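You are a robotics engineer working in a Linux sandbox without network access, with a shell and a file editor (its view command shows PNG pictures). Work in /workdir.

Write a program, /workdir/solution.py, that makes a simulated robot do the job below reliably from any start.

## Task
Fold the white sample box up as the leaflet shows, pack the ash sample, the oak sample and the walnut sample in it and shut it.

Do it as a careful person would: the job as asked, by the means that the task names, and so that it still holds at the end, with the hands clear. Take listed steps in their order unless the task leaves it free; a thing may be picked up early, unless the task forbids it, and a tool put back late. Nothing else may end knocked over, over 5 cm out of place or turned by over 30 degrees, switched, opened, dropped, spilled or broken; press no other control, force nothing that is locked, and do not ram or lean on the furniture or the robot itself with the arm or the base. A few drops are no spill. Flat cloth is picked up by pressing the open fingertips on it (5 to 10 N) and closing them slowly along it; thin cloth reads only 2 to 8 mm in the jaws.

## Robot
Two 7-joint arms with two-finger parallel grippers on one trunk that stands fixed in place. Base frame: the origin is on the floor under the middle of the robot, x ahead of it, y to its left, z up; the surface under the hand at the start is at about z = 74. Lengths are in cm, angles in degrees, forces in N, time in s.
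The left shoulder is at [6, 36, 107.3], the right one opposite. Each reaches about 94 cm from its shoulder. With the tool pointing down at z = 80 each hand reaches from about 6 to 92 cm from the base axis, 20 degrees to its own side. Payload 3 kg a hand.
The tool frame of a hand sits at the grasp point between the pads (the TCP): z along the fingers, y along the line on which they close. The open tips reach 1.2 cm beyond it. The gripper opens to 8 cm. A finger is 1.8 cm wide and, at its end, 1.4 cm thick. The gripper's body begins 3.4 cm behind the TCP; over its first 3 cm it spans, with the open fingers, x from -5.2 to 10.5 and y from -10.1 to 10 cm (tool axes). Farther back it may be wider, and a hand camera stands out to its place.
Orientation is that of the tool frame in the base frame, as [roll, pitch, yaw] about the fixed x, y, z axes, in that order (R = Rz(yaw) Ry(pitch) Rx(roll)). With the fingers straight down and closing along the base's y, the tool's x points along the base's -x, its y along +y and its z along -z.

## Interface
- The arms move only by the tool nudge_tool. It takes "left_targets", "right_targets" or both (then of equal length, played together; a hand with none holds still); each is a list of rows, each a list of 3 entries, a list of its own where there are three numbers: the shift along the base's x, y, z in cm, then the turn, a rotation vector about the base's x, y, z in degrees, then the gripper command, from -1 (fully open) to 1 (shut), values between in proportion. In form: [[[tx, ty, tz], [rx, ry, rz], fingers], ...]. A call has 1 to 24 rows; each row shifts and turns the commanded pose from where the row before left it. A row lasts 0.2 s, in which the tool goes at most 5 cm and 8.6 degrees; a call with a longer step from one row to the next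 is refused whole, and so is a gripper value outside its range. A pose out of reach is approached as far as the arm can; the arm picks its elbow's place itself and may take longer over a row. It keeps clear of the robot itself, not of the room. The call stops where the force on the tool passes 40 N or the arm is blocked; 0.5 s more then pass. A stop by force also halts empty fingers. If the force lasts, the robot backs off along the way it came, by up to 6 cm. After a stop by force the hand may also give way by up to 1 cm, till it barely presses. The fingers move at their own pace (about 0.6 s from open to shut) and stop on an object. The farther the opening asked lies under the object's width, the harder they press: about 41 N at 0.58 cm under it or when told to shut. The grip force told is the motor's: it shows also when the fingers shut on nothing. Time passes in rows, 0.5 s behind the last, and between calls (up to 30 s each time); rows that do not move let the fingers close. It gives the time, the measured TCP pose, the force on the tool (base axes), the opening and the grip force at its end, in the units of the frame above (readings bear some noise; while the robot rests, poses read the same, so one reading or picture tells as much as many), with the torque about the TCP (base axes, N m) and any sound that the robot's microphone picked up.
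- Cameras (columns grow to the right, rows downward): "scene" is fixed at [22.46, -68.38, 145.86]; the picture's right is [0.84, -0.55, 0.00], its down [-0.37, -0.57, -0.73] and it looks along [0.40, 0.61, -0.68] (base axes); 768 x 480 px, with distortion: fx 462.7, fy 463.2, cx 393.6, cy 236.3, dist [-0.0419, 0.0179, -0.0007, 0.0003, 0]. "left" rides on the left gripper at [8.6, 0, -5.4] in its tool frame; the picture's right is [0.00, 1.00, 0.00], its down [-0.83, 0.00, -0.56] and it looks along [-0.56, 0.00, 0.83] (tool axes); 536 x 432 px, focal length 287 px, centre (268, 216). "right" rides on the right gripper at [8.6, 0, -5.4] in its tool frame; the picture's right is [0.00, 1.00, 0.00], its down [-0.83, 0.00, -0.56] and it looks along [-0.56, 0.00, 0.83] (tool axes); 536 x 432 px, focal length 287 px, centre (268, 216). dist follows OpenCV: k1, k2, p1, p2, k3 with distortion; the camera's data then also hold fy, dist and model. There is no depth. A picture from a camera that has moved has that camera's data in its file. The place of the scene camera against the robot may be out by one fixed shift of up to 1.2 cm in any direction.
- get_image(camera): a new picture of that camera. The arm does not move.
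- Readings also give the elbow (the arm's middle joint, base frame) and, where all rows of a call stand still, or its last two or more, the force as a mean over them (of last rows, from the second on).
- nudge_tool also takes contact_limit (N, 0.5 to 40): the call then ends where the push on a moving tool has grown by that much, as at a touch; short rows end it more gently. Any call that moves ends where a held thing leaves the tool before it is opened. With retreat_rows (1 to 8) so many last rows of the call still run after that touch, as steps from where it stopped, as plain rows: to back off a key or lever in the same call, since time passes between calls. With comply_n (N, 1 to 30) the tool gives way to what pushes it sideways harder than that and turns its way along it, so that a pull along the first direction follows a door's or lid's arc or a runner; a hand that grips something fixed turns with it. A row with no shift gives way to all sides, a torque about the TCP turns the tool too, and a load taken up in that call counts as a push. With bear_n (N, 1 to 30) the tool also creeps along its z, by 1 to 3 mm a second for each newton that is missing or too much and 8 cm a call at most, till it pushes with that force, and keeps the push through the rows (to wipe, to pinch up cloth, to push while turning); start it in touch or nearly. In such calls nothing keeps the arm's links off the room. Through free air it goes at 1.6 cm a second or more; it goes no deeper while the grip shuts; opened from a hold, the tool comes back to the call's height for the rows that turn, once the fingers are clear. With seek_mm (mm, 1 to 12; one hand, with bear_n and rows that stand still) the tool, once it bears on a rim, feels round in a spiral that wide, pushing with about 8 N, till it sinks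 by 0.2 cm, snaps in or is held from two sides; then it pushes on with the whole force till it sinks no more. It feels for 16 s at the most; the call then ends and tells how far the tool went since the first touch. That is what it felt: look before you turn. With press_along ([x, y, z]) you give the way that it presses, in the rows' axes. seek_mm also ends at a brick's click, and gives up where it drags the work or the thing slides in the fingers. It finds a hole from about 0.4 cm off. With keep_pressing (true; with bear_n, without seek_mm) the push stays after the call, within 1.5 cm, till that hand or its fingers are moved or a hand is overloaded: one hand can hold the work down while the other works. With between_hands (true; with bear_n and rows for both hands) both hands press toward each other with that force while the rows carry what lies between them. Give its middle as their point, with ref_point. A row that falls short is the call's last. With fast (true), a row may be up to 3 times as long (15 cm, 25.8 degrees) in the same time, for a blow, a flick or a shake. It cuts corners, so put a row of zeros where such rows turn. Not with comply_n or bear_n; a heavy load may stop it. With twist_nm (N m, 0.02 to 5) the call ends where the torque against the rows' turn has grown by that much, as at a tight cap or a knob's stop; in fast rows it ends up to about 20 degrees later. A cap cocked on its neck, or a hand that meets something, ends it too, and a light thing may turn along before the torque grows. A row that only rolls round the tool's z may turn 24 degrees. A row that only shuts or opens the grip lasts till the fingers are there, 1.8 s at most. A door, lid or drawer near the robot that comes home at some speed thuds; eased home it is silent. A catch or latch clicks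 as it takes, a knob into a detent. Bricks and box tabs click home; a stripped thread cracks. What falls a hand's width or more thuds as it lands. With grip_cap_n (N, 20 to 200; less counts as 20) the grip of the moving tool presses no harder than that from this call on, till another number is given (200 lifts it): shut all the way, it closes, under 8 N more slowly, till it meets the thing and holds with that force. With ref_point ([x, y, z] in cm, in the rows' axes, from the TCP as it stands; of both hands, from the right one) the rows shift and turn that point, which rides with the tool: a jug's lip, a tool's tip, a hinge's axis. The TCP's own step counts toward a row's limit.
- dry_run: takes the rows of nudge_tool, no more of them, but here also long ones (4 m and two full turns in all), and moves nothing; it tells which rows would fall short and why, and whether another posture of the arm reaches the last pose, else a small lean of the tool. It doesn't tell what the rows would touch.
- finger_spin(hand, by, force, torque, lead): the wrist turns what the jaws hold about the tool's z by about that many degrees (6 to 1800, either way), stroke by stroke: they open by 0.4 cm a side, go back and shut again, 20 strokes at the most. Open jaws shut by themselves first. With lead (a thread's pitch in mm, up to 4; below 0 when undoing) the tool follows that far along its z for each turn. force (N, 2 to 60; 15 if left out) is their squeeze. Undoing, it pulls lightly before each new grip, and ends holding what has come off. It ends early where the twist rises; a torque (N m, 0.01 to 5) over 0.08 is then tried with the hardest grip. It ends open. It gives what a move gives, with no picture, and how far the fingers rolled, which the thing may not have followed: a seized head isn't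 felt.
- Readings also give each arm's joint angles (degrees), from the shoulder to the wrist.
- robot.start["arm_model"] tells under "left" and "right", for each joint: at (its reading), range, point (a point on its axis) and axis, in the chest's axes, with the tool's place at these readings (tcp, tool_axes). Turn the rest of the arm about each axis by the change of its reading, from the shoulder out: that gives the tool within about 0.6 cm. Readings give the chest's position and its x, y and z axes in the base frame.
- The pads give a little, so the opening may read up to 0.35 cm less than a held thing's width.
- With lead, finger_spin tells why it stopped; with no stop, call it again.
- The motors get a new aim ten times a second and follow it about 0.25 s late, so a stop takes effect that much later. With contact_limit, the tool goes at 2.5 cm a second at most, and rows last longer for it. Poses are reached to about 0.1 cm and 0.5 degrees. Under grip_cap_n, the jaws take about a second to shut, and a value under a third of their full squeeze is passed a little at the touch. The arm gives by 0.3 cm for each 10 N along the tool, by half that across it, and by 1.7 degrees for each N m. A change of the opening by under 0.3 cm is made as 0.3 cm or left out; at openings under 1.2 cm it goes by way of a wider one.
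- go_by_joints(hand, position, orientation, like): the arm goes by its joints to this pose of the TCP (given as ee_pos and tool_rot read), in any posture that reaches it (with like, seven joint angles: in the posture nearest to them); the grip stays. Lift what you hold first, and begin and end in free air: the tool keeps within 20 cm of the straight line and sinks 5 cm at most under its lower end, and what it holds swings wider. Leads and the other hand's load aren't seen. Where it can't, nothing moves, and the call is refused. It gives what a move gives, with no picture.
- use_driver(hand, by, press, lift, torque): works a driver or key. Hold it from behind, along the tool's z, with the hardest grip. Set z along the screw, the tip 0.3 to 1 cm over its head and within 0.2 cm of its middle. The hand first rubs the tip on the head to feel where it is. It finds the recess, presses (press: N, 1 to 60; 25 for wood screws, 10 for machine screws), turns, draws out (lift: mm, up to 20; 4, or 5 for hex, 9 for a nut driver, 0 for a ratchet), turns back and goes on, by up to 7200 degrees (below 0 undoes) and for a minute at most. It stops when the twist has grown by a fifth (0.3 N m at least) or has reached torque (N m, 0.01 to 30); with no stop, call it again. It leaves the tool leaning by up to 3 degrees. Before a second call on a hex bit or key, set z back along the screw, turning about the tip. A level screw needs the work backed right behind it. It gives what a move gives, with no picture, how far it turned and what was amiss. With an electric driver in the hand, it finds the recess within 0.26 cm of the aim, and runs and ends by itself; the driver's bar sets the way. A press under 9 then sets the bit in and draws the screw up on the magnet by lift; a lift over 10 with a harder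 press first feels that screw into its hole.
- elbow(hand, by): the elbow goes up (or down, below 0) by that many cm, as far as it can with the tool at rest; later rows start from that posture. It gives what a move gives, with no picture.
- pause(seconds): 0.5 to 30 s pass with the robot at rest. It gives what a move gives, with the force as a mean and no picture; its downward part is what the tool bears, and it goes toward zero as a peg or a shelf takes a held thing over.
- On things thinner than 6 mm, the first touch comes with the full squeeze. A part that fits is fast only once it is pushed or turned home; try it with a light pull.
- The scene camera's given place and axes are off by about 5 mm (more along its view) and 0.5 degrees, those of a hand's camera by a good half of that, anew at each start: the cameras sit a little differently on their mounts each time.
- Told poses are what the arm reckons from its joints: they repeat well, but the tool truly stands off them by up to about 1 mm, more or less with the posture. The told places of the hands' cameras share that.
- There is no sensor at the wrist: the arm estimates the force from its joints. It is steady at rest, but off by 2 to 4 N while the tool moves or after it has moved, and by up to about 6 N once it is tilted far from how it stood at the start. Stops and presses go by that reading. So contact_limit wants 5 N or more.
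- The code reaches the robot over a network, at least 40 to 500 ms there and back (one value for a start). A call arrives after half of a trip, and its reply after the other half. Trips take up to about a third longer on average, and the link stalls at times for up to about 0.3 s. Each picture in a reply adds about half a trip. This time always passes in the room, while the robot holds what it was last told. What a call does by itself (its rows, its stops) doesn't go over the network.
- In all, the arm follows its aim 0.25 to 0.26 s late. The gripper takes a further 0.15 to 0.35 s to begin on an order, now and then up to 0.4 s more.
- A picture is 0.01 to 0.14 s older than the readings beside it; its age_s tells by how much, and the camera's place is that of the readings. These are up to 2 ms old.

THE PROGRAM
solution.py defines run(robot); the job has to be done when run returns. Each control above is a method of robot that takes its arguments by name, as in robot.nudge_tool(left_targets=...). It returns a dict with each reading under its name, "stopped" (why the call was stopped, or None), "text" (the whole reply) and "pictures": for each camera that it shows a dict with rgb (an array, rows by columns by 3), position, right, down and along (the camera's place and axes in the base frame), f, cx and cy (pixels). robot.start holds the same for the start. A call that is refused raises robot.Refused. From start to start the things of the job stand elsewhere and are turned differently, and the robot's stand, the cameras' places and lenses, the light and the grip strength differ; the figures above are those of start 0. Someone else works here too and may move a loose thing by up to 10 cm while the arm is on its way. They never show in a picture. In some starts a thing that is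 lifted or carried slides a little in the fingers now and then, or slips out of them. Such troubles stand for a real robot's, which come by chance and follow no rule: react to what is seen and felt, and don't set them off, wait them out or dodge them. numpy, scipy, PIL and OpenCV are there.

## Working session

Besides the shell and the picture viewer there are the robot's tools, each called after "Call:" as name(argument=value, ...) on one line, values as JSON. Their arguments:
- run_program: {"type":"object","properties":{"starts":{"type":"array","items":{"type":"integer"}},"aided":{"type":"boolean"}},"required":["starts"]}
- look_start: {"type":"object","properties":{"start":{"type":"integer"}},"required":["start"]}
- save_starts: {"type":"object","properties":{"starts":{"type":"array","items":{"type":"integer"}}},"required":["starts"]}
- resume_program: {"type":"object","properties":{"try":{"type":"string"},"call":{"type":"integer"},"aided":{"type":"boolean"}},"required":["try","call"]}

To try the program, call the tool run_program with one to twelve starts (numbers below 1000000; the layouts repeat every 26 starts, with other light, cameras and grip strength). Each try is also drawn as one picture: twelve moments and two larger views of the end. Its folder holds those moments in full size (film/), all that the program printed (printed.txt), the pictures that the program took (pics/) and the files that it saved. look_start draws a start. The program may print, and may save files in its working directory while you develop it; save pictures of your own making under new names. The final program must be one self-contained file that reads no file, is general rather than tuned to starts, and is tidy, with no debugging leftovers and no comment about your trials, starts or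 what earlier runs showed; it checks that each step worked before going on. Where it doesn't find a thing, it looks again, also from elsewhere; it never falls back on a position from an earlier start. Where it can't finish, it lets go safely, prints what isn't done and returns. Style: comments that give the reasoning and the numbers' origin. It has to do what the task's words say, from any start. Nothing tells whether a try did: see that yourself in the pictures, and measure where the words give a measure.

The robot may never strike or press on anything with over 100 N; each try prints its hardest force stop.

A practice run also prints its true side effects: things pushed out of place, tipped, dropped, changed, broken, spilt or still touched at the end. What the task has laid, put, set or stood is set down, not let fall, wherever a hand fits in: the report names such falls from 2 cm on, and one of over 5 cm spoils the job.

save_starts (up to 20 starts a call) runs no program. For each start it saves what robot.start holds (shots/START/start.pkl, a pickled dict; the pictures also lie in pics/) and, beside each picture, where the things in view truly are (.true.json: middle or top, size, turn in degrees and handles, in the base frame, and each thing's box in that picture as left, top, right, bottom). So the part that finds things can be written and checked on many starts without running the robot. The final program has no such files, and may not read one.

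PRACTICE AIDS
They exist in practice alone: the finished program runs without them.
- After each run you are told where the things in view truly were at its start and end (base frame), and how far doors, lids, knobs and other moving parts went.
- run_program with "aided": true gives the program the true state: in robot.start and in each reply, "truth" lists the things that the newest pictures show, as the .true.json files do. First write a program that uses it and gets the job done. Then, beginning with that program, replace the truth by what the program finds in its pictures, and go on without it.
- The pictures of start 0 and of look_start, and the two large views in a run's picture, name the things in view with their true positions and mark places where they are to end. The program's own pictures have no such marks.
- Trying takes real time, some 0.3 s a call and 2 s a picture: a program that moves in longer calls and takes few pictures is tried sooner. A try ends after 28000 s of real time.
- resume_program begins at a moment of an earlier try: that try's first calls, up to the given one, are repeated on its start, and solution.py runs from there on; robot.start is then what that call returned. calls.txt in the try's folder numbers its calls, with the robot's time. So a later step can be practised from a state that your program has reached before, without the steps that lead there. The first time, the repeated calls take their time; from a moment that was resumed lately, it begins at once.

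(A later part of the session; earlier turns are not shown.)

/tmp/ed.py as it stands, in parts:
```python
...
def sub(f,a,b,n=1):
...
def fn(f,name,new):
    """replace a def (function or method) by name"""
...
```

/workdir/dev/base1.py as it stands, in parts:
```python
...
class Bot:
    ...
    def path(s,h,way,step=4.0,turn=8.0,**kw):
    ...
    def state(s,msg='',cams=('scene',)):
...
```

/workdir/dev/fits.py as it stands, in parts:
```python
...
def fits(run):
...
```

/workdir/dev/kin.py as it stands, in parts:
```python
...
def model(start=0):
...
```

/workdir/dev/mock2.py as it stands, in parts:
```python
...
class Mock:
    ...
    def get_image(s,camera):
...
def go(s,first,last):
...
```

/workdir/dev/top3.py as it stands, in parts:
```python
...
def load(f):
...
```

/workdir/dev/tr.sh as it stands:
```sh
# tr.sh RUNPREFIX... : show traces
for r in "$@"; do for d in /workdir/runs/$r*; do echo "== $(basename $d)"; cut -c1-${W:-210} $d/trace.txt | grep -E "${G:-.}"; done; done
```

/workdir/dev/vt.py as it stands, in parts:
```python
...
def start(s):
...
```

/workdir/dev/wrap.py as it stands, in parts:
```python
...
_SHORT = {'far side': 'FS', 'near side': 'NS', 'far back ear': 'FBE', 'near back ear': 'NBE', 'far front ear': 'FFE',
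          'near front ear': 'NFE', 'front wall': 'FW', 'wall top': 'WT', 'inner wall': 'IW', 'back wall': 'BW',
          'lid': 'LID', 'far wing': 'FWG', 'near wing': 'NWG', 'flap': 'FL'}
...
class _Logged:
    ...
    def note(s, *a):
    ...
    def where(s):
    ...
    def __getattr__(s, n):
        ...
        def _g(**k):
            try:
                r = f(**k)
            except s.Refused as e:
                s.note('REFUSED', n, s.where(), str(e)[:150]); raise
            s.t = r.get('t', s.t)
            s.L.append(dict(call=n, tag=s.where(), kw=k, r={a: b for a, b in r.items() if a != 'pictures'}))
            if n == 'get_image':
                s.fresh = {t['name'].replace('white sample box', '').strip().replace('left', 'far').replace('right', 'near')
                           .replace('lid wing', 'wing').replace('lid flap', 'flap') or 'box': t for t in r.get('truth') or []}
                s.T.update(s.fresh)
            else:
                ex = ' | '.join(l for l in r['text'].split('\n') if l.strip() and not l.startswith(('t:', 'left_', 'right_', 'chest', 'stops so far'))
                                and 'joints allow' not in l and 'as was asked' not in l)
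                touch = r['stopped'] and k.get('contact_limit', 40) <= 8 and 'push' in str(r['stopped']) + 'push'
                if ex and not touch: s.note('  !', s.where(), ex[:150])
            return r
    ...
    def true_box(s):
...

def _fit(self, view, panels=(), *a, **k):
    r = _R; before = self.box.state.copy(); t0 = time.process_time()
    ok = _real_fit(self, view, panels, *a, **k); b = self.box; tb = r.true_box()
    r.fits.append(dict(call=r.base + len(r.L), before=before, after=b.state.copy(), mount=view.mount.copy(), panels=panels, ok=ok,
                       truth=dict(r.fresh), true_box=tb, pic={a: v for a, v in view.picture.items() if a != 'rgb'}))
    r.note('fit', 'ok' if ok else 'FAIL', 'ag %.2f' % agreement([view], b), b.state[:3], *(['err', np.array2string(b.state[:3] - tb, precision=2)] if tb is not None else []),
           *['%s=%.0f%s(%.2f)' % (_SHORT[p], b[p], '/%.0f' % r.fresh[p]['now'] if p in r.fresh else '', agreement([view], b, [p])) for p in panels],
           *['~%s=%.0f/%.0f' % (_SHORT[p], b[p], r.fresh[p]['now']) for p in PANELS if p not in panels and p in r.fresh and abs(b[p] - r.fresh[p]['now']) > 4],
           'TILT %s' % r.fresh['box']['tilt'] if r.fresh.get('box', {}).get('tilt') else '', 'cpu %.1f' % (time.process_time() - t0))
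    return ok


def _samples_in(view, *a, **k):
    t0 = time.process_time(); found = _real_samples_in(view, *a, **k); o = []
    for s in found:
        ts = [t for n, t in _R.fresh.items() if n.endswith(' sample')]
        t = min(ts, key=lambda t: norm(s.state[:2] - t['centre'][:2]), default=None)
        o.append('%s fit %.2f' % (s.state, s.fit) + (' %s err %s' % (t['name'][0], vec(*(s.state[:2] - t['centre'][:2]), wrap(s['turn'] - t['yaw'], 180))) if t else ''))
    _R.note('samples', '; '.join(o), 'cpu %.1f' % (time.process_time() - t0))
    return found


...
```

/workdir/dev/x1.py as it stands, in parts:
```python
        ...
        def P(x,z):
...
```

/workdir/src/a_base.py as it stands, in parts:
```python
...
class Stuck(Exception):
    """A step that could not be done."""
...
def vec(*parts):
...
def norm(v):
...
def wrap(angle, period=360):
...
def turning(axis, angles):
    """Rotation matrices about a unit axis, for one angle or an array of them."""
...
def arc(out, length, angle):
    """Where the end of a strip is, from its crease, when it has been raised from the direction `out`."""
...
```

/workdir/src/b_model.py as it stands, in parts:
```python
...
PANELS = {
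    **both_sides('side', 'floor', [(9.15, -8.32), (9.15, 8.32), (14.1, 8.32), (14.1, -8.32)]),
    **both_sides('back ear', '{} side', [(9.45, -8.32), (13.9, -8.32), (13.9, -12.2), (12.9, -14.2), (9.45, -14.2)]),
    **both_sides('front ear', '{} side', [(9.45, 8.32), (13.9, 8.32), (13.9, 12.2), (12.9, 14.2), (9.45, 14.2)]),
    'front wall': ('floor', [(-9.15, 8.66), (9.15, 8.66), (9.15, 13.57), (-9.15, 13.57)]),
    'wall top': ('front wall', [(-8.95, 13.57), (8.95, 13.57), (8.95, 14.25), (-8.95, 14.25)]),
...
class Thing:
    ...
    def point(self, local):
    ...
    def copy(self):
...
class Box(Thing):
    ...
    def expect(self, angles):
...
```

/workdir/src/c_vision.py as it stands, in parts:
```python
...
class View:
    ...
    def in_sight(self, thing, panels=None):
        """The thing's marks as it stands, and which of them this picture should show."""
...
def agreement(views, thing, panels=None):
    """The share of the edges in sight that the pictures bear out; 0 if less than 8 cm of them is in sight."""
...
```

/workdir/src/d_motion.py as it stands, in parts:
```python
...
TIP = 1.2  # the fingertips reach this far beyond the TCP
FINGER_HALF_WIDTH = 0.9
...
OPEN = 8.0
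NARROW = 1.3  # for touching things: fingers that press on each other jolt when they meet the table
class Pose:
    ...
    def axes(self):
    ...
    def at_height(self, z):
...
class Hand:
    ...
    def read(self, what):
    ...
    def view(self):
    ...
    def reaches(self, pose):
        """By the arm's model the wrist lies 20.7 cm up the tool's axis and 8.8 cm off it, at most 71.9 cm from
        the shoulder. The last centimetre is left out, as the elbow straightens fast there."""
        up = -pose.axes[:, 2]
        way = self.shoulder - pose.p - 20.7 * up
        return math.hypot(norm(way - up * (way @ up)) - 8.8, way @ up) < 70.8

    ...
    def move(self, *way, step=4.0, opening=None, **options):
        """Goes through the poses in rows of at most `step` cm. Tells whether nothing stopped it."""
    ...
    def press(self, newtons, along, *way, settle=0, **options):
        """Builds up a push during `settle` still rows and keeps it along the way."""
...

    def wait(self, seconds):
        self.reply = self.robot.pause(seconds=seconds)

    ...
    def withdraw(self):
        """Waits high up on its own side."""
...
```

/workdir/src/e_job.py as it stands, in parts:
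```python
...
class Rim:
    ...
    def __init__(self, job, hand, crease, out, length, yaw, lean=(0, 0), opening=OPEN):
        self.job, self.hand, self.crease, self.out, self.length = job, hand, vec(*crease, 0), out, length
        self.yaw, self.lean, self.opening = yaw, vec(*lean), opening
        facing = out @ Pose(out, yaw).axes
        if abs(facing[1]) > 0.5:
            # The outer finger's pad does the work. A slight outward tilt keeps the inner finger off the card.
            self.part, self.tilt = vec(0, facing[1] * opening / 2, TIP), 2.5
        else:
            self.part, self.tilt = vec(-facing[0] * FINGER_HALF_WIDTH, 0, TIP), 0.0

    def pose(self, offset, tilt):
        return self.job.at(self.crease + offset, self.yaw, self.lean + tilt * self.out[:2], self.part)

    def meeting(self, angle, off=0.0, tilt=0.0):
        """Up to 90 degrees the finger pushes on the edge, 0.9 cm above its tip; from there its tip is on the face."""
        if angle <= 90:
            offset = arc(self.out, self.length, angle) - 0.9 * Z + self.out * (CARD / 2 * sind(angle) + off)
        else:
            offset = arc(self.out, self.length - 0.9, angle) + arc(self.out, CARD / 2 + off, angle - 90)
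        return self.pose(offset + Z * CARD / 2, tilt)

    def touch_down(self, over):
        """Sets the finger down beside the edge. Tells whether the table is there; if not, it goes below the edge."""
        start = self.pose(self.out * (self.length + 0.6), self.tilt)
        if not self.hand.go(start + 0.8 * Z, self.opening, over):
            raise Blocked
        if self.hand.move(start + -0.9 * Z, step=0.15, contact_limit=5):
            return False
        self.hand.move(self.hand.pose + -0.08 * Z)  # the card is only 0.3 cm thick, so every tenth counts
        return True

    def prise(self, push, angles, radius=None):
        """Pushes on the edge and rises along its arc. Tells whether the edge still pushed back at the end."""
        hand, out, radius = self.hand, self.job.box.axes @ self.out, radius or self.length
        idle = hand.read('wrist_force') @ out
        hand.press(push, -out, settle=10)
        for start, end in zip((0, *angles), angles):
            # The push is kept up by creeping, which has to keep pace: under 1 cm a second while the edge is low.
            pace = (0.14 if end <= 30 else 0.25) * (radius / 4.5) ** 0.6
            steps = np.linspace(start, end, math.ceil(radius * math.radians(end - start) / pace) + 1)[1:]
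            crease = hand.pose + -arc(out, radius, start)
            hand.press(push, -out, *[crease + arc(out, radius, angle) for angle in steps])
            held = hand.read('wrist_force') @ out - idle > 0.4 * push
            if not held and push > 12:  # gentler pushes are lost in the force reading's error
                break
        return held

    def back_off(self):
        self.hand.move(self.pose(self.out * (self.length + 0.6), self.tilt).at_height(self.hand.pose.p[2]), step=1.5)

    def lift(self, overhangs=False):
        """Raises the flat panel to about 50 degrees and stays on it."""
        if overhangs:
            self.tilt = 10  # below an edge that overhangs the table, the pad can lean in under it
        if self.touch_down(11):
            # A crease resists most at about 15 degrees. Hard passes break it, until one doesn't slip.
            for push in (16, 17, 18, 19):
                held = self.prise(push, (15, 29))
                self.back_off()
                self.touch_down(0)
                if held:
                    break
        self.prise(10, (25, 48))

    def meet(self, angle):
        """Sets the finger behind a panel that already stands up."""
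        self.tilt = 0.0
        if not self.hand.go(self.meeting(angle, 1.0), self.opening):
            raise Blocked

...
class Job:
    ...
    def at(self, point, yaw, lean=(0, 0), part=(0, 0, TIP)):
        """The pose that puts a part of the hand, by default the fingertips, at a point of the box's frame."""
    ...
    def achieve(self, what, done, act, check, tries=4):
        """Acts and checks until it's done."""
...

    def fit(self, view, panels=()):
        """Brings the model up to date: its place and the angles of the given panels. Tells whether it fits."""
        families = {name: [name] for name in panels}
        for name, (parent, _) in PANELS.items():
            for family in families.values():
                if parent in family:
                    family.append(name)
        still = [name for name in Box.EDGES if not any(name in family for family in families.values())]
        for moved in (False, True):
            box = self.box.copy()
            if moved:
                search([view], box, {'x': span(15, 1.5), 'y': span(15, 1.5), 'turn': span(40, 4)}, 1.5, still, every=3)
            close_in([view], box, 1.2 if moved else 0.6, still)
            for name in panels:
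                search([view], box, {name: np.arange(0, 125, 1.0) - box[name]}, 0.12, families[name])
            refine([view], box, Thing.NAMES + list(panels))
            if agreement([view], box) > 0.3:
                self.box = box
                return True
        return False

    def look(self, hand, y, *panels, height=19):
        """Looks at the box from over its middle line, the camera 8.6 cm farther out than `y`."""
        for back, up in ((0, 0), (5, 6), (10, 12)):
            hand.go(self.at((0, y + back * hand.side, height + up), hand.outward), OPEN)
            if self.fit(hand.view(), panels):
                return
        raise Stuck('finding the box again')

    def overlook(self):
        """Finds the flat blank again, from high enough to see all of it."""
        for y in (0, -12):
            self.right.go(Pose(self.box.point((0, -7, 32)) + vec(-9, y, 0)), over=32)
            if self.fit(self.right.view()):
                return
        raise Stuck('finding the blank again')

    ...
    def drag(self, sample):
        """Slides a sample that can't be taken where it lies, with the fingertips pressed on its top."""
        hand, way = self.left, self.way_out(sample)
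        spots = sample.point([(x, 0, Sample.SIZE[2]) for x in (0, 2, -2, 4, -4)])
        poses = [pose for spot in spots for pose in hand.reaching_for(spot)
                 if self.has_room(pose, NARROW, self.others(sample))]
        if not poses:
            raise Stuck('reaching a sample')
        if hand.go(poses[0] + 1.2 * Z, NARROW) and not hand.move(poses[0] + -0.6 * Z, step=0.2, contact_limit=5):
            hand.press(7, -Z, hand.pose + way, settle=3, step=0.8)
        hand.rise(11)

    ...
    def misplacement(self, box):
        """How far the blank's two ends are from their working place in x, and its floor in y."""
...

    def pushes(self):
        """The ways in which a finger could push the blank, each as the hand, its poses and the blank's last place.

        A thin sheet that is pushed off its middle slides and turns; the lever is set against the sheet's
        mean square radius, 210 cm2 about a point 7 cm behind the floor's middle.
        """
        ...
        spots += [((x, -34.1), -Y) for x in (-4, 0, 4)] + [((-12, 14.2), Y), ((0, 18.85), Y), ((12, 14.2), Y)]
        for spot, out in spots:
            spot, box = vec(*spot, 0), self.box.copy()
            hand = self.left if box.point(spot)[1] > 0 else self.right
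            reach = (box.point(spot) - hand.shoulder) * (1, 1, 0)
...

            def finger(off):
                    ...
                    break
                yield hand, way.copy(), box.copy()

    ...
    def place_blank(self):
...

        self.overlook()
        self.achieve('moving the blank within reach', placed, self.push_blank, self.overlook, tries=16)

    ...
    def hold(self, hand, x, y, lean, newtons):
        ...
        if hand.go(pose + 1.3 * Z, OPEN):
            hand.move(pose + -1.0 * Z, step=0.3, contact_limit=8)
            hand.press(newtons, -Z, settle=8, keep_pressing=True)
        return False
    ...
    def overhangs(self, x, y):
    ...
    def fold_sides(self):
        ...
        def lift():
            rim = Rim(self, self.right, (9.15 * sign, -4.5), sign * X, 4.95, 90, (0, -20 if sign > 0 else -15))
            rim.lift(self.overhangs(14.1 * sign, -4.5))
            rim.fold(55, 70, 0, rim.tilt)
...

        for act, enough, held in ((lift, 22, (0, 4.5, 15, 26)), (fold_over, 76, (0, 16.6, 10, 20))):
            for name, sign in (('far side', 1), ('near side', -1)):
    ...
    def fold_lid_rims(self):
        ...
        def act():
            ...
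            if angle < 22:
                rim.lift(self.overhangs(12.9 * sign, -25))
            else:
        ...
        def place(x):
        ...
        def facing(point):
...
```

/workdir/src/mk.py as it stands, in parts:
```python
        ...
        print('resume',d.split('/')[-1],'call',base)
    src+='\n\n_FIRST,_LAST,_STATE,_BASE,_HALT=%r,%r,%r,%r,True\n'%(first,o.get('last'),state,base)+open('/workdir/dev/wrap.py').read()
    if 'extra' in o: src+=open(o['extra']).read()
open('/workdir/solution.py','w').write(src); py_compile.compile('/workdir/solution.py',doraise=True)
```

```bash
cd /workdir && W=230 sh dev/tr.sh 041_start1 | head -40; python3 - <<'EOF'
import pickle
st=pickle.load(open('/workdir/shots/1/start.pkl','rb'))
for j in st['arm_model']['right'].get('joints',[]) if isinstance(st['arm_model']['right'],dict) else st['arm_model']['right']: print(j)
EOF
cat dev/kin.py | head -70; cat dev/mock2.py
```

```text
== 041_start1
[0 0s] ## survey
[15 17s] box [ 66.2  -1.6 -47.3] [ 66.2  -1.2 -47. ] edge 38.7 obstacles 4700 [ 85.7 -65. ] [99.3 15. ]
[15 17s] ## clear_table
[20 28s] samples [46.  34.  96.1] fit 1.00 a err [-0.1 -0.1  0.1]; [ 53.3  22.4 162.7] fit 0.95 o err [-0.2 -0.  -0.3] cpu 0.9
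[23 32s] samples [83.  23.9 79.8] fit 1.00 w err [-0.2 -0.1 -0.2] cpu 0.9
[26 36s] samples [ 53.3  22.4 162.7] fit 1.00 o err [-0.2  0.  -0.3] cpu 0.4
[39 55s] samples [56.2 23.   0.1] fit 1.00 o err [-0.2  0.   0.1]; [46.  34.  96.1] fit 1.00 a err [-0.1 -0.1  0.1] cpu 0.8
[42 59s] samples [83.  23.9 79.9] fit 0.97 w err [-0.2 -0.1 -0.1] cpu 0.9
[45 65s] samples [83.3 24.  80.6] fit 0.87 w err [ 0.1 -0.   0.6] cpu 0.4
[58 87s] samples [56.2 23.   0.1] fit 1.00 o err [-0.2  0.   0.1]; [46. 34. 96.] fit 1.00 a err [-0.1 -0.1  0. ]; [67.4 24.8 89.6] fit 0.92 w err [-0.3 -0.7 -0.4] cpu 0.8
[60 92s] ## place_blank
[64 96s] fit ok ag 0.91 [ 66.2  -1.6 -47.3] err [-0.05 -0.39 -0.29]  cpu 0.1
[82 135s] fit ok ag 0.93 [ 58.   -8.3 -21.9] err [-0.14 -0.31 -0.15]  cpu 0.1
[82 135s] REFUSED go_by_joints place_blank>push_blank>go>swing:603 it found no way there; nothing moved
[84 142s]   ! place_blank>push_blank>go:618 right hand out of reach, approached as far as the arm can: row 5 (row 5: joint 4 at its end (1 is at the shoulder); short by 0.8 cm and 0.0 degrees)
[85 143s]   ! place_blank>overlook>go>rise:592 right hand out of reach, approached as far as the arm can: row 1 (row 1: joint 4 at its end (1 is at the shoulder); short by 3.3 cm and 0.0 degrees)
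[88 146s] fit ok ag 0.92 [ 58.   -8.3 -21.9] err [-0.13 -0.32 -0.14]  cpu 0.1
[88 146s] REFUSED go_by_joints place_blank>push_blank>go>swing:603 it found no way there; nothing moved
[90 153s]   ! place_blank>push_blank>go:618 right hand out of reach, approached as far as the arm can: row 5 (row 5: joint 4 at its end (1 is at the shoulder); short by 0.7 cm and 0.0 degrees)
[91 154s]   ! place_blank>overlook>go>rise:592 right hand out of reach, approached as far as the arm can: row 1 (row 1: joint 4 at its end (1 is at the shoulder); short by 3.3 cm and 0.0 degrees)
[94 158s] fit ok ag 0.92 [ 57.9  -8.3 -21.9] err [-0.18 -0.35 -0.14]  cpu 0.1
[94 158s] REFUSED go_by_joints place_blank>push_blank>go>swing:603 it found no way there; nothing moved
[96 164s]   ! place_blank>push_blank>go:618 right hand out of reach, approached as far as the arm can: row 5 (row 5: joint 4 at its end (1 is at the shoulder); short by 0.8 cm and 0.0 degrees)
[97 165s]   ! place_blank>overlook>go>rise:592 right hand out of reach, approached as far as the arm can: row 1 (row 1: joint 4 at its end (1 is at the shoulder); short by 3.5 cm and 0.0 degrees)
[100 168s] fit ok ag 0.93 [ 58.   -8.3 -21.9] err [-0.14 -0.34 -0.14]  cpu 0.1
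[100 168s] REFUSED go_by_joints place_blank>push_blank>go>swing:603 it found no way there; nothing moved
[102 175s]   ! place_blank>push_blank>go:618 right hand out of reach, approached as far as the arm can: row 5 (row 5: joint 4 at its end (1 is at the shoulder); short by 0.8 cm and 0.0 degrees)
[103 176s]   ! place_blank>overlook>go>rise:592 right hand out of reach, approached as far as the arm can: row 1 (row 1: joint 4 at its end (1 is at the shoulder); short by 3.5 cm and 0.0 degrees)
[106 180s] fit ok ag 0.93 [ 58.   -8.3 -21.9] err [-0.15 -0.32 -0.14]  cpu 0.1
[106 180s] REFUSED go_by_joints place_blank>push_blank>go>swing:603 it found no way there; nothing moved
[108 186s]   ! place_blank>push_blank>go:618 right hand out of reach, approached as far as the arm can: row 5 (row 5: the arm would meet the robot's body; short by 0.7 cm and 0.0 degrees)
[109 187s]   ! place_blank>overlook>go>rise:592 right hand out of reach, approached as far as the arm can: row 1 (row 1: joint 4 at its end (1 is at the shoulder); short by 3.5 cm and 0.0 degrees)
[112 191s] fit ok ag 0.93 [ 57.9  -8.3 -21.9] err [-0.17 -0.34 -0.15]  cpu 0.1
[112 191s] REFUSED go_by_joints place_blank>push_blank>go>swing:603 it found no way there; nothing moved
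[114 197s]   ! place_blank>push_blank>go:618 right hand out of reach, approached as far as the arm can: row 5 (row 5: joint 4 at its end (1 is at the shoulder); short by 0.8 cm and 0.0 degrees)
[115 198s]   ! place_blank>overlook>go>rise:592 right hand out of reach, approached as far as the arm can: row 1 (row 1: joint 4 at its end (1 is at the shoulder); short by 3.5 cm and 0.0 degrees)
[118 201s] fit ok ag 0.93 [ 58.   -8.3 -21.9] err [-0.14 -0.33 -0.14]  cpu 0.1
[118 201s] REFUSED go_by_joints place_blank>push_blank>go>swing:603 it found no way there; nothing moved
[120 208s]   ! place_blank>push_blank>go:618 right hand out of reach, approached as far as the arm can: row 5 (row 5: joint 4 at its end (1 is at the shoulder); short by 0.7 cm and 0.0 degrees)
import numpy as np, pickle, math
from scipy.spatial.transform import Rotation as Rot
def rodr(a,t):
    K=np.array([[0,-a[2],a[1]],[a[2],0,-a[0]],[-a[1],a[0],0]]); return np.eye(3)+math.sin(t)*K+(1-math.cos(t))*K@K
class Arm:
    def __init__(s,m,chest=(0,0,107.3)):
        s.q0=np.radians(m['at']); s.lim=np.radians(m['range']); s.pt=np.array(m['point'])+chest
        s.ax=np.array(m['axis']); s.ax/=np.linalg.norm(s.ax,axis=1)[:,None]
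        s.tcp=np.array(m['tcp'])+chest; u,_,v=np.linalg.svd(np.array(m['tool_axes']).T); s.R0=u@v
    def fk(s,q):
        R=np.eye(3); t=np.zeros(3); P=[];Ax=[]
        for i in range(7):
            P.append(R@s.pt[i]+t); Ax.append(R@s.ax[i])
            Ri=rodr(s.ax[i],q[i]-s.q0[i]); t=t+R@(s.pt[i]-Ri@s.pt[i]); R=R@Ri
        return R@s.tcp+t,R@s.R0,np.array(P),np.array(Ax)
    def ik(s,p,R,q,it=40,pull=0.0,qp=None):
        q=q.copy()
        for k in range(it):
            pe,Re,P,Ax=s.fk(q)
            e=np.r_[p-pe,30*Rot.from_matrix(R@Re.T).as_rotvec()]
            if np.abs(e).max()<0.01 and not (pull and k<it-8): break
            J=np.vstack([np.cross(Ax,pe-P).T,30*Ax.T])
            n=np.linalg.norm(e); ee=e*min(1,6/max(n,1e-9))
            Ji=J.T@np.linalg.inv(J@J.T+0.5*np.eye(6)); dq=Ji@ee
            if pull and k<it-8: dq+=pull*(np.eye(7)-Ji@J)@(qp-q)
            q=np.clip(q+dq,s.lim[:,0],s.lim[:,1])
        return q,np.linalg.norm(e)
    def spheres(s,q):
        p,R,P,Ax=s.fk(q); S,U,E,W,F=P[1],P[2],P[3],P[4],P[6]
        n=lambda v:v/np.linalg.norm(v)
        z5=Ax[4]*np.sign(Ax[4]@(W-E)); sg=1 if s.pt[0,1]>0 else -1; y5=sg*Ax[5]; up=-R[:,2]; x6=n((F-W)-up*((F-W)@up))
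        o=[(S+(U-S)*k,6.5) for k in (0.3,0.55,0.8)]+[(E+Ax[3]*k,6.2) for k in (-5,0,5)]
        o+=[(W+z5*a+y5*b,r) for a,b,r in ((-32,0,6),(-26,0,6),(-21,2,5.8),(-16,5,4.6),(-11,7.5,3.6),(-6,8,4),(0,8,5),(0,4,5.2))]
        o+=[(W+x6*a+up*b+y5*c,r) for a,b,c,r in ((0,0,-0.5,4.7),(4.4,1.5,0,4.9),(8.8,3.7,0,4.6),(8.8,-1,0,4.7))]
        o+=[(p+R@np.array(c),r) for c,r in (((0,0,-13),4.6),((0,4*sg,-13),3.2),((0,7.3*sg,-13),3.0))]
        return np.array([np.r_[c,r] for c,r in o])
def hand_spheres(p,R,w):
    o=[((0,y,z),r) for y in np.linspace(-7.6,7.6,7) for z,r in ((-5.7,2.4),(-7.6,3.0))]
    o+=[((-3.7,0,z),1.8) for z in (-5.4,-7)]+[((8.8,0,-5.5),2.2),((5.5,0,-6.5),1.0)]
    for sg in (-1,1): o+=[((0,sg*(w/2+0.7),0.4),0.9),((0,sg*(w/2+0.9),-1),1.05),((0,sg*(w/2+1.3),-2.5),1.35)]
    return np.array([np.r_[p+R@np.array(c),r] for c,r in o])
def gap(a,b):
    d=np.linalg.norm(a[:,None,:3]-b[None,:,:3],axis=2)-a[:,3:]-b[:,3]
    i,j=np.unravel_index(d.argmin(),d.shape); return d[i,j],i,j
def model(start=0):
    d=pickle.load(open(f'/workdir/shots/{start}/start.pkl','rb'))
    return {h:Arm(d['arm_model'][h]) for h in ('left','right')}
def body(arm,q,w):
    p,R,_,_=arm.fk(q); return np.vstack([arm.spheres(q),hand_spheres(p,R,w)])
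NAMES=['upper']*3+['elbow']*3+['fore']*6+['wrist5']*2+['link6']*4+['link7']*3+['hand']*14+['block']*2+['cam']*2+['finger']*6
"""kinematic stand-in with faked vision: mock2.py LAYOUTS [first stage] [last stage]"""
import sys,pickle,traceback,glob,json,os; sys.path.insert(0,'/workdir/dev')
import kin, numpy as np
from scipy.spatial.transform import Rotation as Rot
np.set_printoptions(suppress=True,linewidth=200,precision=1)
G={}; src=''.join(open(f).read() for f in sorted(glob.glob('/workdir/src/[a-e]_*.py'))); open('/tmp/solution.py','w').write(src)
exec(compile(src,'/tmp/solution.py','exec'),G); globals().update({k:v for k,v in G.items() if not k.startswith('__')})
class Refused(Exception): pass
def world(s):
    f=f'/workdir/shots/{s}/world.pkl'
    if os.path.exists(f): return pickle.load(open(f,'rb'))
    st=pickle.load(open(f'/workdir/shots/{s}/start.pkl','rb')); T={}
    for g in glob.glob(f'/workdir/shots/{s}/pics/*.true.json'):
        for t in json.load(open(g))['things']: T[t['name']]=t
    v=[View(st['pictures'][c],np.zeros(6)) for c in ('left','right')]; b=T['white sample box']; box=(*b['centre'][:2],wrap(b['yaw']-180))
    e=None
    for w in (v,[v[0],v[0]],[v[1],v[1]]):
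        e=find_table_edge(w,Box(*box))
        if e and abs(wrap(e-38.5,5))<1.2 and 37<e<55: break
    else: e=None
    W=dict(box=box,edge=e,obst=find_obstacles(v,Box(*box),e or 43.5),samples=[(*t['centre'][:2],t['yaw']) for k,t in sorted(T.items()) if k.endswith(' sample')])
    pickle.dump(W,open(f,'wb')); return W
class Mock:
    Refused=Refused
    def __init__(s,start):
        s.M=kin.model(start); d=pickle.load(open(f'/workdir/shots/{start}/start.pkl','rb')); s.W=W=world(start)
        s.q={h:np.radians(d[h+'_joint angles']) for h in s.M}; s.w={h:8.0 for h in s.M}; s.keep={h:False for h in s.M}
        s.p={h:np.array(d[h+'_ee_pos']) for h in s.M}; s.R={h:Rot.from_euler('xyz',d[h+'_tool_rot'],degrees=True).as_matrix() for h in s.M}
        s.F={h:[0,0,0] for h in s.M}; s.t=0; s.n=0; s.start=s.reply(); s.samples=[Sample(*x) for x in W['samples']]; s.held=None; s.said=set(); s.acts=[]
    def say(s,*a):
        w=s.where()
        if (w,a[0][:4]) not in s.said: s.said.add((w,a[0][:4])); print('   ',s.n,w,*a)
    def reply(s,stopped=None):
        r=dict(stopped=stopped,text='click',t=s.t)
        for h in s.M:
            r.update({h+'_ee_pos':list(s.p[h]),h+'_tool_rot':list(Rot.from_matrix(s.R[h]).as_euler('xyz',degrees=True)),h+'_wrist_force':s.F[h],h+'_gripper_width':s.w[h],h+'_joint angles':list(np.degrees(s.q[h]))})
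            if s.keep[h]: r[h+'_still pressing with']=1
        return r
    def get_image(s,camera):
        s.n+=1; R=s.R[camera]; ax=R@np.array([[0,1,0],[-0.83,0,-0.56],[-0.56,0,0.83]]).T
        return dict(pictures={camera:dict(rgb=np.zeros((432,536,3),'u1'),position=s.p[camera]+R@[8.6,0,-5.4],right=ax[:,0],down=ax[:,1],along=ax[:,2],f=287,cx=268,cy=216)},text='')
    def pause(s,seconds): s.n+=1; s.t+=seconds; return s.reply()
    def gaps(s):
        B=[kin.body(s.M[x],s.q[x],s.w[x]) for x in s.M]; d,u,v=kin.gap(*B); worst=(d,kin.NAMES[u],kin.NAMES[v]); o=(99,'')
        ob=s.W['obst']
        if len(ob):
            front=ob[ob[:,0]<np.percentile(ob[:,0],40)]
            for b in B:
                h=np.clip(b[:,2]-74,0,27); d=np.hypot(s.tree.query(b[:,:2]-np.outer(0.42*h,[1,0]))[0]*0.92,np.maximum(b[:,2]-74-27,0))-b[:,3]; o=min(o,(d.min(),kin.NAMES[d.argmin()]))
        return worst,o
    def go_by_joints(s,hand,position,orientation,like):
        s.n+=1; h=hand; a=s.M[h]; p=np.array(position); R=Rot.from_euler('xyz',orientation,degrees=True).as_matrix(); qp=np.radians(like); s.keep[h]=False
        q,e=a.ik(p,R,qp,it=120,pull=0.2,qp=qp); worst=(99,); ob=(99,); dev=0; low=0; q0=s.q[h]; p0=s.p[h]
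        if e>0.3: s.say('refused swing',h,p); raise Refused()
        for k in np.linspace(0,1,9):
            s.q[h]=q0+k*(q-q0); pe=a.fk(s.q[h])[0]; u=(p-p0); t=np.clip((pe-p0)@u/max(u@u,1e-9),0,1); dev=max(dev,np.linalg.norm(pe-p0-t*u)); low=min(low,pe[2]-min(p[2],p0[2]))
            g,o=s.gaps(); worst=min(worst,g); ob=min(ob,o)
        s.p[h]=p; s.R[h]=R; s.t+=2.5
        if worst[0]<2.5 or dev>12 or min(p[2],p0[2])+low<83 or ob[0]<1: s.say('swing',h,'dev %.1f low %.1f'%(dev,low),'gap %.1f %s/%s'%worst,'leaflet %.1f'%ob[0])
        return s.reply()
    def where(s): return '>'.join(f.name+':%d'%f.lineno for f in traceback.extract_stack() if f.filename.endswith('solution.py') and f.name not in('move','run','press','swing','achieve','<lambda>','fold'))
    def nudge_tool(s,left_targets=None,right_targets=None,**k):
        s.n+=1; h,rows=('left',left_targets) if left_targets else ('right',right_targets); assert 1<=len(rows)<=24
        s.F[h]=list(-k['bear_n']*np.array(k['press_along'])) if 'bear_n' in k else [0,0,0]; s.keep[h]='keep_pressing' in k
        worst=(99,); ob=(99,); bad=None; stopped=None; low=99; where=s.where()
        for d,rv,g in rows:
            assert np.linalg.norm(d)<=5.001 and np.linalg.norm(rv)<=8.6 and -1<=g<=1,(d,rv,g)
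            s.p[h]=s.p[h]+d; s.R[h]=Rot.from_rotvec(rv,degrees=True).as_matrix()@s.R[h]; s.w[h]=4*(1-g)
            tips=min((s.p[h]+s.R[h]@np.array([x,sg*(s.w[h]/2+1.0),1.2]))[2] for sg in (-1,1) for x in (-.9,.9))
            under=[m for m in s.samples if m.gap(s.p[h]+s.R[h]@[0,0,1.2])<1] if h=='left' else []
            if h=='left':
                if g==1 and 'pick' in where and under: s.held=under[0]
                if s.held and g<1: s.held=None
                m=s.held or (under[0] if under and 'drag' in where and 'bear_n' in k else None)
                if m: m.state[:2]+=d[:2]; m.state[2]+=rv[2]
                if s.held: s.w[h]=3.9
                if 'spread' in where and s.w[h]>4.7:
                    for m in s.samples:
                        l=s.job.box.local(m.centre)
                        if max(abs(l))<8: m.state[:2]=s.job.box.point((6*np.sign(l[0]),l[1],0))[:2]
            if g==1 and 'grip_cap_n' in k and not s.held: s.pinch=h
            if g<1 and getattr(s,'pinch',0)==h: s.pinch=None
            if g==1 and ('hold_side' in where or 'raise_back' in where) and not s.held: s.w[h]=0.3
            floor=75.7 if 'drag' in where else 74.1
            if k.get('contact_limit',99)<8.5 and d[2]<-0.05 and tips<floor and not ('touch_down' in where and (s.p[h]+s.R[h]@[0,0,1.2])[0]-4<s.W['edge']): s.p[h][2]+=floor-tips; stopped='touch'
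            s.q[h],e=s.M[h].ik(s.p[h],s.R[h],s.q[h],it=30); q=np.degrees(s.q[h])
            if e>0.3: bad='unreachable by %.1f q=%s'%(e,q.round())
            elif q[3]<30: bad=bad or 'stretched q4=%.0f'%q[3]
            elif q[5]<12: bad=bad or 'wrist singular q6=%.0f'%q[5]
            hs=kin.hand_spheres(s.p[h],s.R[h],s.w[h])[:18]; low=min(low,(hs[:,2]-hs[:,3]).min()-74)
            g_,o=s.gaps(); worst=min(worst,g_); ob=min(ob,o); s.t+=0.2
            if stopped: break
        s.t+=0.7
        o=[h[0]+' '+bad] if bad else []
        if worst[0]<2.5: o.append('gap %.1f %s/%s'%worst)
        if ob[0]<0.8: o.append('leaflet %.1f %s'%ob)
        if low<0.6: o.append('low %.1f'%low)
        if o: s.say(*o)
        return s.reply(stopped)
NOM={'far side':(33,83),'near side':(33,83),'far back ear':(86,),'near back ear':(86,),'far front ear':(86,),'near front ear':(86,),'front wall':(42,89.5),'far wing':(90,),'near wing':(90,),'flap':(59,),'back wall':(34,),'lid':(92,)}
def go(s,first,last):
    m=Mock(s); W=m.W; W['edge']=38.5+5*round((W['edge']-38.5)/5); m.tree=spatial.KDTree(np.r_[W['obst'],[[200,0]]])
    def samples_in(view,middle,half):
        o=[]
        for i,t in enumerate(m.samples):
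            if np.all(abs(t.state[:2]-middle[:2])<np.add(half,1.5)) and view.covers(view.project(t.rim)[0]).all(): c=t.copy(); c.fit=0.9; c.darkness=i; o.append(c)
        return o
    def fit(self,view,panels=(),*a,**k):
        for p in panels:
            if m.acted and p in NOM and not (p=='lid' and 'back wall' in panels) and not('side' in p and len(panels)>1): self.box[p]=next((a for a in NOM[p] if a>self.box[p]+1),NOM[p][-1])
            n=view.in_sight(self.box,[p])[1].sum()
            if n<8 and p!='wall top': m.say('sees only',n,'of',p)
        m.acted=False
        return True
    G.update(samples_in=samples_in,find_blank=lambda v:Box(*W['box']),find_table_edge=lambda *a:W['edge'],find_obstacles=lambda *a:W['obst'],agreement=lambda *a:1,close_in=lambda *a:0,refine=lambda *a:0)
    class J(Job): pass
    J.fit=fit; m.acted=False
    for n in ('bring','drag','push_blank','push_ear','roll_over','close_lid'):
        def w(self,*a,_n=n,**k):
            m.acts.append(_n[0]); m.acted=_n in('push_ear','roll_over','close_lid'); return getattr(Job,_n)(self,*a,**k)
        setattr(J,n,w)
    rf=RF
    def f(self,*a,**k): m.acted=True; return rf(self,*a,**k)
    Rim.fold=f
    op=m.pause
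    def pause(seconds):
        if seconds>=10: m.acted=True
        return op(seconds)
    m.pause=pause
    m.job=job=J(m); S=['survey','clear_table','place_blank','calibrate','fold_sides','fold_ears','fold_front','fold_lid_rims','raise_back','pack','shut']
    print('layout',s,'edge %.1f'%W['edge'],np.array(W['box']))
    try:
        for n in S[:S.index(last)+1]: getattr(job,n)()
        if last=='shut':
            for h in (job.left,job.right): h.rise(13)
            for h in (job.left,job.right): h.withdraw()
    except Stuck as e: print('    STUCK',e)
    print('    done',''.join(m.acts),m.n,'calls %d s'%m.t,job.box.state[:3],[x.state[:2].round().tolist() for x in m.samples] if last!='shut' else '')
RF=Rim.fold
if __name__=='__main__':
    for s in eval(sys.argv[1]): go(s,None,sys.argv[2] if len(sys.argv)>2 else 'shut')
```

```bash
cd /workdir && python3 dev/calls.py 041_start1 82 90 . q | cut -c1-200; python3 - <<'EOF'
import pickle,numpy as np,sys
sys.path.insert(0,'dev'); import kin
np.set_printoptions(suppress=True,precision=1,linewidth=200)
M=kin.model(1); a=M['right']; print(np.degrees(a.lim).T)
L=pickle.load(open('runs/041_start1/log.pkl','rb'))
for i in (82,83,84,85):
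    r=L[i]['r']; q=np.radians(r['right_joint angles']); p,R,P,Ax=a.fk(q); print(i+1,r['right_tool_rot'],p,'wrist',P[4],np.linalg.norm(P[4]-P[1]))
EOF
```

```text
83 139 go:616  r [ 33.38 -25.95  85.07] [-0. -1.  0.] w1.31 l [-2.  0.  0.] -0.08  [-110.   22.  114.  172.  -50.   26.   33.]
84 142 go:618  r [ 33.41 -26.    80.89] [-0. -1.  1.] w1.31 l [ 0.  0. -1.] -0.07  [-72.   2.  86. 174. -16.   6.  10.]
85 143 rise:592  r [ 33.39 -25.96  81.18] [1. 1. 0.] w1.31 l [-0.  0. -2.] -0.09  [-84.   4.  96. 173. -26.   8.  17.]
86 146 swing:603  r [ 46.34 -18.81 108.01] [-0. -1.  3.] w1.31 l [ 0.  1. -1.] -0.1  [-76.  57. 116. 134. -50.  84.  63.]
87 146 go:616  r [ 46.3  -14.75 106.  ] [-1.  0.  1.] w1.31 l [-1.  0. -1.] -0.06  [-70.  54. 112. 133. -50.  80.  66.]
89 151 go:616  r [ 33.45 -25.89  84.93] [-0. -1.  2.] w1.31 l [-2.  1.  0.] -0.04  [-109.   21.  114.  172.  -49.   26.   33.]
90 153 go:618  r [ 33.48 -25.9   80.85] [-0. -1.  3.] w1.31 l [-2.  1. -1.] -0.03  [-67.   3.  80. 173. -23.   7.  16.]
[[-164.  -99. -164.    6. -164.  -33. -209.]
 [ 164.   99.  164.  174.  164.  179.  119.]]
83 [179.7, 0.0, -160.0] [ 33.4 -26.   85.1] wrist [ 28.1 -33.1 105.7] 22.38494290252156
84 [179.4, 0.0, -159.9] [ 33.4 -26.   80.9] wrist [ 25.9 -30.6 101.6] 21.361534096553797
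85 [179.6, 0.1, -159.9] [ 33.4 -26.   81.2] wrist [ 26.4 -31.4 101.9] 21.58863892135693
86 [179.9, 0.1, 179.8] [ 46.3 -18.7 108. ] wrist [ 42.3 -26.6 128.7] 43.134882231396844
```

```bash
cd /workdir
python3 - <<'EOF'
exec(open('dev/ed.py').read())
sub('d_motion.py','''        """By the arm's model the wrist lies 20.7 cm up the tool's axis and 8.8 cm off it, at most 71.9 cm from
        the shoulder. The last centimetre is left out, as the elbow straightens fast there."""
        up = -pose.axes[:, 2]
        way = self.shoulder - pose.p - 20.7 * up
        return math.hypot(norm(way - up * (way @ up)) - 8.8, way @ up) < 70.8''','''        """By the arm's model the wrist lies 20.7 cm up the tool's axis and 8.8 cm off it, and between 21 and
        71.9 cm from the shoulder. The ends of that range are left out, as the elbow moves fast there."""
        up = -pose.axes[:, 2]
        way = self.shoulder - pose.p - 20.7 * up
        across = norm(way - up * (way @ up)) - 8.8
        return across > 27 and math.hypot(across, way @ up) < 70.8''')
sub('d_motion.py','''    def wait(self, seconds):''','''    def feel_down(self, pose, beyond):
        """Comes down to a pose and a little beyond. Tells whether it touched something.

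        The force reading errs by up to 4 N in motion, so a touch is twice that.
        """
        return not self.move(pose + -beyond * Z, step=0.2, contact_limit=8)

    def wait(self, seconds):''')
sub('e_job.py','''            self.part, self.tilt = vec(-facing[0] * FINGER_HALF_WIDTH, 0, TIP), 0.0

    def pose(self, offset, tilt):
        return self.job.at(self.crease + offset, self.yaw, self.lean + tilt * self.out[:2], self.part)
''','''            self.part, self.tilt = vec(-facing[0] * FINGER_HALF_WIDTH, 0, TIP), 0.0
        # Only the lower corner of a leaning pad reaches down beside the flat card, so that corner has to lead.
        self.skew = -5 * np.sign(np.cross(Z, vec(*lean, 0)) @ out)

    def pose(self, offset, tilt):
        lean = turning(Z, self.skew)[:2, :2] @ (self.lean + tilt * self.out[:2])
        return self.job.at(self.crease + offset, self.yaw + self.skew, lean, self.part)

    def beside(self):
        return self.pose(self.out * (self.length + 0.6), self.tilt)
''')
fn('e_job.py','touch_down','''
    def touch_down(self, over):
        """Sets the finger on the table beside the edge."""
        if not self.hand.go(self.beside() + 0.9 * Z, self.opening, over):
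            raise Blocked
        self.hand.feel_down(self.beside(), 0.5)
        self.hand.move(self.hand.pose + -0.05 * Z)  # the card is only 0.3 cm thick, so every tenth counts
''')
fn('e_job.py','prise','''
    def prise(self, push, angles, radius=None):
        """Pushes on the edge and rises along its arc. Tells whether the edge still pushed back at the end."""
        hand, out, radius = self.hand, self.job.box.axes @ self.out, radius or self.length
        idle = hand.read('wrist_force') @ out
        hand.press(push, -out, settle=8)
        for start, end in zip((0, *angles), angles):
            # The push is kept up by creeping, which has to keep pace: under 1 cm a second while the edge is low.
            pace = (0.14 if end <= 30 else 0.25) * (radius / 4.5) ** 0.6
            steps = np.linspace(start, end, math.ceil(radius * math.radians(end - start) / pace) + 1)[1:]
            crease = hand.pose + -arc(out, radius, start)
            hand.press(push, -out, *[crease + arc(out, radius, angle) for angle in steps])
            held = hand.read('wrist_force') @ out - idle > 0.4 * push
            if not held and push > 12:  # gentler pushes are lost in the force reading's error
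                break
        return held
''')
fn('e_job.py','back_off','''
    def back_off(self):
        self.hand.move(self.beside().at_height(self.hand.pose.p[2]), step=1.5)
''')
fn('e_job.py','lift','') if False else None
s=open('src/e_job.py').read()
a=s.index('    def lift(self, overhangs=False):'); b=s.index('    def meet(self, angle):')
s=s[:a]+'''    def break_crease(self):
        """A crease resists most at about 15 degrees. A hard pass beyond that leaves the edge off the table."""
        for over in (11, 0):
            self.touch_down(over)
            held = self.prise(15, (15, 29))
            self.back_off()
            if held:
                return
        raise Blocked

    def lift(self):
        """Raises the flat panel to about 50 degrees and stays on it."""
        if self.job.box.point(self.crease + self.length * self.out)[0] < self.job.edge - 0.8:
            self.tilt = 10  # the pad can lean in under an edge that overhangs the table
            if not self.hand.go(self.beside() + -0.7 * Z, self.opening):
                raise Blocked
        else:
            self.break_crease()
            self.touch_down(0)
        self.prise(10, (25, 48))

'''+s[b:]
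open('src/e_job.py','w').write(s)
sub('e_job.py','rim.lift(self.overhangs(14.1 * sign, -4.5))','rim.lift()')
sub('e_job.py','rim.lift(self.overhangs(12.9 * sign, -25))','rim.lift()')
fn('e_job.py','overhangs','')
sub('e_job.py','(0, 4.5, 15, 26)','(0, 4.5, 18, 30)')
sub('e_job.py','''            hand.move(pose + -1.0 * Z, step=0.3, contact_limit=8)
''','''            hand.feel_down(pose, 1.0)
''')
sub('e_job.py','''not hand.move(poses[0] + -0.6 * Z, step=0.2, contact_limit=5):''','''hand.feel_down(poses[0], 0.7):''')
# pushes
sub('e_job.py','''    def pushes(self):
        """The ways in which a finger could push the blank, each as the hand, its poses and the blank's last place.
''','''    def pushes(self, barred):
        """The ways in which a finger could push the blank: the spot, the hand, its poses and the blank's last place.
''')
sub('e_job.py','''        for spot, out in spots:
            spot, box = vec(*spot, 0), self.box.copy()
''','''        for name, out in (spot for spot in spots if spot[0] not in barred):
            spot, box = vec(*name, 0), self.box.copy()
''')
sub('e_job.py','yield hand, way.copy(), box.copy()','yield name, hand, way.copy(), box.copy()')
fn('e_job.py','push_blank','''
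    def push_blank(self, barred):
        """Makes the push that brings the blank nearest to its working place. A spot that fails is barred."""
        choice = min(self.pushes(barred), key=lambda push: norm(self.misplacement(push[3])), default=None)
        if choice is None:
            raise Stuck('getting at the blank')
        spot, hand, way, box = choice
        barred.append(spot)
        if hand is self.left:
            self.right.withdraw()
        if hand.go(way[0] + 1.0 * Z, NARROW):
            hand.feel_down(way[0], 0.4)
            z = hand.pose.p[2] + 0.05
            hand.move(hand.pose.at_height(z))
            if hand.move(*[pose.at_height(z) for pose in way[1:]], step=0.6, contact_limit=12):
                self.box = box
                barred.clear()
            hand.move(hand.pose + (way[0].p - way[1].p) / 2 + 0.3 * Z)
        if hand is self.left:
            hand.withdraw()
''')
sub('e_job.py','''        self.overlook()
        self.achieve('moving the blank within reach', placed, self.push_blank, self.overlook, tries=16)''','''        barred = []
        self.overlook()
        self.achieve('moving the blank within reach', placed, lambda: self.push_blank(barred), self.overlook, tries=16)''')
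# two views
sub('e_job.py','def fit(self, view, panels=()):','def fit(self, views, panels=()):')
s=open('src/e_job.py').read(); a=s.index('    def fit('); b=s.index('    def look(')
s=s[:a]+s[a:b].replace('[view]','views')+s[b:]; open('src/e_job.py','w').write(s)
fn('e_job.py','look','''
    def look(self, hand, y, *panels, height=19):
        """Looks at the box from two places 14 cm apart, with the camera 8.6 cm farther out than `y`."""
        for back, up in ((0, 0), (5, 6), (10, 12)):
            poses = [self.at((x, y + back * hand.side, height + up), hand.outward) for x in (7, -7)]
            first, second = sorted(poses, key=lambda pose: norm(pose.p - hand.pose.p))
            hand.go(first, OPEN)
            views = [hand.view()]
            hand.move(second)
            if self.fit(views + [hand.view()], panels):
                return
        raise Stuck('finding the box again')
''')
sub('e_job.py','if self.fit(self.right.view()):','if self.fit([self.right.view()]):')
# wrapper
s=open('dev/wrap.py').read()
a=s.index('def _fit('); b=s.index('def _samples_in(')
s=s[:a]+'''def _fit(self, views, panels=(), *a, **k):
    r = _R; before = self.box.state.copy(); t0 = time.process_time()
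    if _CHEAT: r.get_image(camera='scene')
    ok = _real_fit(self, views, panels, *a, **k); b = self.box; tb = r.true_box()
    r.fits.append(dict(call=r.base + len(r.L), before=before, after=b.state.copy(), mount=views[0].mount.copy(), panels=panels, ok=ok, args=(a, k),
                       truth=dict(r.fresh), true_box=tb, tag=r.where(), pics=[{a: v for a, v in view.picture.items() if a != 'rgb'} for view in views]))
    r.note('fit', 'ok' if ok else 'FAIL', 'ag %.2f' % agreement(views, b), b.state[:3], *(['err', np.array2string(b.state[:3] - tb, precision=2)] if tb is not None else []),
           *['%s=%.0f%s(%.2f)' % (_SHORT[p], b[p], '/%.0f' % r.fresh[p]['now'] if p in r.fresh else '', agreement(views, b, [p])) for p in panels],
           *['~%s=%.0f/%.0f' % (_SHORT[p], b[p], r.fresh[p]['now']) for p in PANELS if p not in panels and p in r.fresh and abs(b[p] - r.fresh[p]['now']) > 4],
           'TILT %s' % r.fresh['box']['tilt'] if r.fresh.get('box', {}).get('tilt') else '', 'cpu %.1f' % (time.process_time() - t0))
    if _CHEAT:
        if not ok or norm(b.state[:2] - tb[:2]) > 0.6 or abs(b.state[2] - tb[2]) > 1.5: b.state[:3] = tb
        b.expect({p: r.fresh[p]['now'] for p in PANELS if p in r.fresh})
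        return True
    return ok


'''+s[b:]
s=s.replace('''                s.fresh = {t['name']''','''                if s.L[-1]['kw']['camera'] != 'scene' and not (len(s.L) > 2 and s.L[-3]['call'] == 'get_image' and 'look' in s.L[-1]['tag']): s.fresh = {}
                s.fresh |= {t['name']''')
open('dev/wrap.py','w').write(s)
s=open('src/mk.py').read()
s=s.replace("_FIRST,_LAST,_STATE,_BASE,_HALT=%r,%r,%r,%r,True\\n'%(first,o.get('last'),state,base)","_FIRST,_LAST,_STATE,_BASE,_HALT,_CHEAT=%r,%r,%r,%r,True,%r\\n'%(first,o.get('last'),state,base,'cheat' in o)")
open('src/mk.py','w').write(s)
s=open('dev/mock2.py').read()
s=s.replace("def fit(self,view,panels=(),*a,**k):","def fit(self,views,panels=(),*a,**k):").replace("n=view.in_sight(self.box,[p])[1].sum()","n=sum(view.in_sight(self.box,[p])[1].sum() for view in views)")
s=s.replace("            elif q[5]<12:","            elif q[3]>166: bad=bad or 'cramped q4=%.0f'%q[3]\n            elif q[5]<12:")
open('dev/mock2.py','w').write(s)
EOF
python3 --version; (python3 dev/mock2.py 'range(0,26,2)' place_blank > /tmp/m1.txt 2>&1 &  python3 dev/mock2.py 'range(1,26,2)' place_blank > /tmp/m2.txt 2>&1; wait); cat /tmp/m1.txt /tmp/m2.txt | cut -c1-150 | sed 's/\[\[.*//' | paste -sd' ' | sed 's/layout/\nlayout/g' | tr -s ' ' | cut -c1-260
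```

```text
Python 3.13.15

layout 0 edge 48.5 [ 65.9 -13.1 -14. ] done bbdbppp 130 calls 191 s [59.2 -3.8 -0.4] 
layout 2 edge 43.5 [ 61.4 -13.2 -18. ] done bbbpp 104 calls 148 s [54.4 -4. -0.3] 
layout 4 edge 43.5 [ 62.4 -9.8 -30. ] done bppp 85 calls 126 s [54.4 -4. 0. ] 
layout 6 edge 43.5 [ 62.7 -19. 0. ] done bbdbpp 118 calls 172 s [54.2 -4. 0. ] 
layout 8 edge 48.5 [ 71.3 -13.1 9. ] done bbdbpppp 151 calls 228 s [59.7 -2.9 0.7] 
layout 10 edge 38.5 [ 52.4 -2.3 -16. ] done bbpp 91 calls 133 s [55.5 -3.4 -0.1] 
layout 12 edge 53.5 [70.9 -8.8 8. ] done bbdbppp 131 calls 190 s [64.2 -0.4 -0. ] 
layout 14 edge 43.5 [ 61.2 -22.4 -20. ] done bbdbppp 125 calls 186 s [54.7 -4.1 -0.7] 
layout 16 edge 43.5 [ 62.7 -13.7 -12. ] done bbppp 99 calls 144 s [54.6 -4.1 -1.2] 
layout 18 edge 53.5 [70.2 -5.5 17. ] done bbppp 100 calls 142 s [64.4 0.2 -0. ] 
layout 20 edge 48.5 [ 65.9 -14.5 -28. ] done bbdbpp 116 calls 170 s [59.5 -3.2 -2. ] 
layout 22 edge 53.5 [ 68.2 -22.3 -11. ] done bdbdbppp 141 calls 210 s [64. 0. 1.9] 
layout 24 edge 43.5 [ 61.1 -23.8 -27. ] done bbdbppppp 155 calls 236 s [54.1 -4.2 0.4] 
layout 1 edge 38.5 [ 66.2 -1.2 -47. ] done bbpppp 120 calls 181 s [55.9 -3.3 -1.3] 
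layout 3 edge 48.5 [ 62.6 -19.1 1. ] done bbbpp 96 calls 140 s [59.3 -4.2 1. ] 
layout 5 edge 43.5 [ 67.9 -18.3 -24. ] done bbdbpppp 142 calls 213 s [54.1 -4.2 0.6] 
layout 7 edge 53.5 [ 69.6 -23.3 -20. ] 13 survey:771>go:623 swing left dev 21.5 low -19.9 gap 20.1 hand/hand leaflet 38.1 done bbdbpppp 129 calls 197 s [64.1 -0. 1.8] 
layout 9 edge 43.5 [ 68.7 -14.1 10. ] done bbbpppp 139 calls 210 s [54.7 -3.8 0.5] 
layout 11 edge 38.5 [64.1 -5.2 13. ] done bbppppp 125 calls 189 s [56. -4.4 -0.5] 
layout 13 edge 43.5 [ 68.7 -22.4 -5. ] done bbbppppp 149 calls 229 s [54.5 -4.8 0.2] 
layout 15 edge 48.5 [67.1 -4.6 7. ] done dbpp 76 calls 116 s [59.4 -3.1 -0.1] 
layout 17 edge 48.5 [ 66.1 -19.1 21. ] done bbdbppp 125 calls 188 s [59. -3.5 0.7] 
layout 19 edge 48.5 [ 67.7 -22.8 -29. ] done bbdbppp 129 calls 192 s [59.2 -3.2 0.2] 
layout 21 edge 48.5 [ 65.9 -15.5 -11. ] done bbdbpp 115 calls 168 s [58.9 -4. 1.7] 
layout 23 edge 48.5 [ 68. -24. 14.] done bbbpppp 119 calls 181 s [59.4 -3.7 0.3] 
layout 25 edge 43.5 [ 65.9 -24.8 -26. ] done bbdbpppp 142 calls 215 s [54.6 -4. -0.5] 
```

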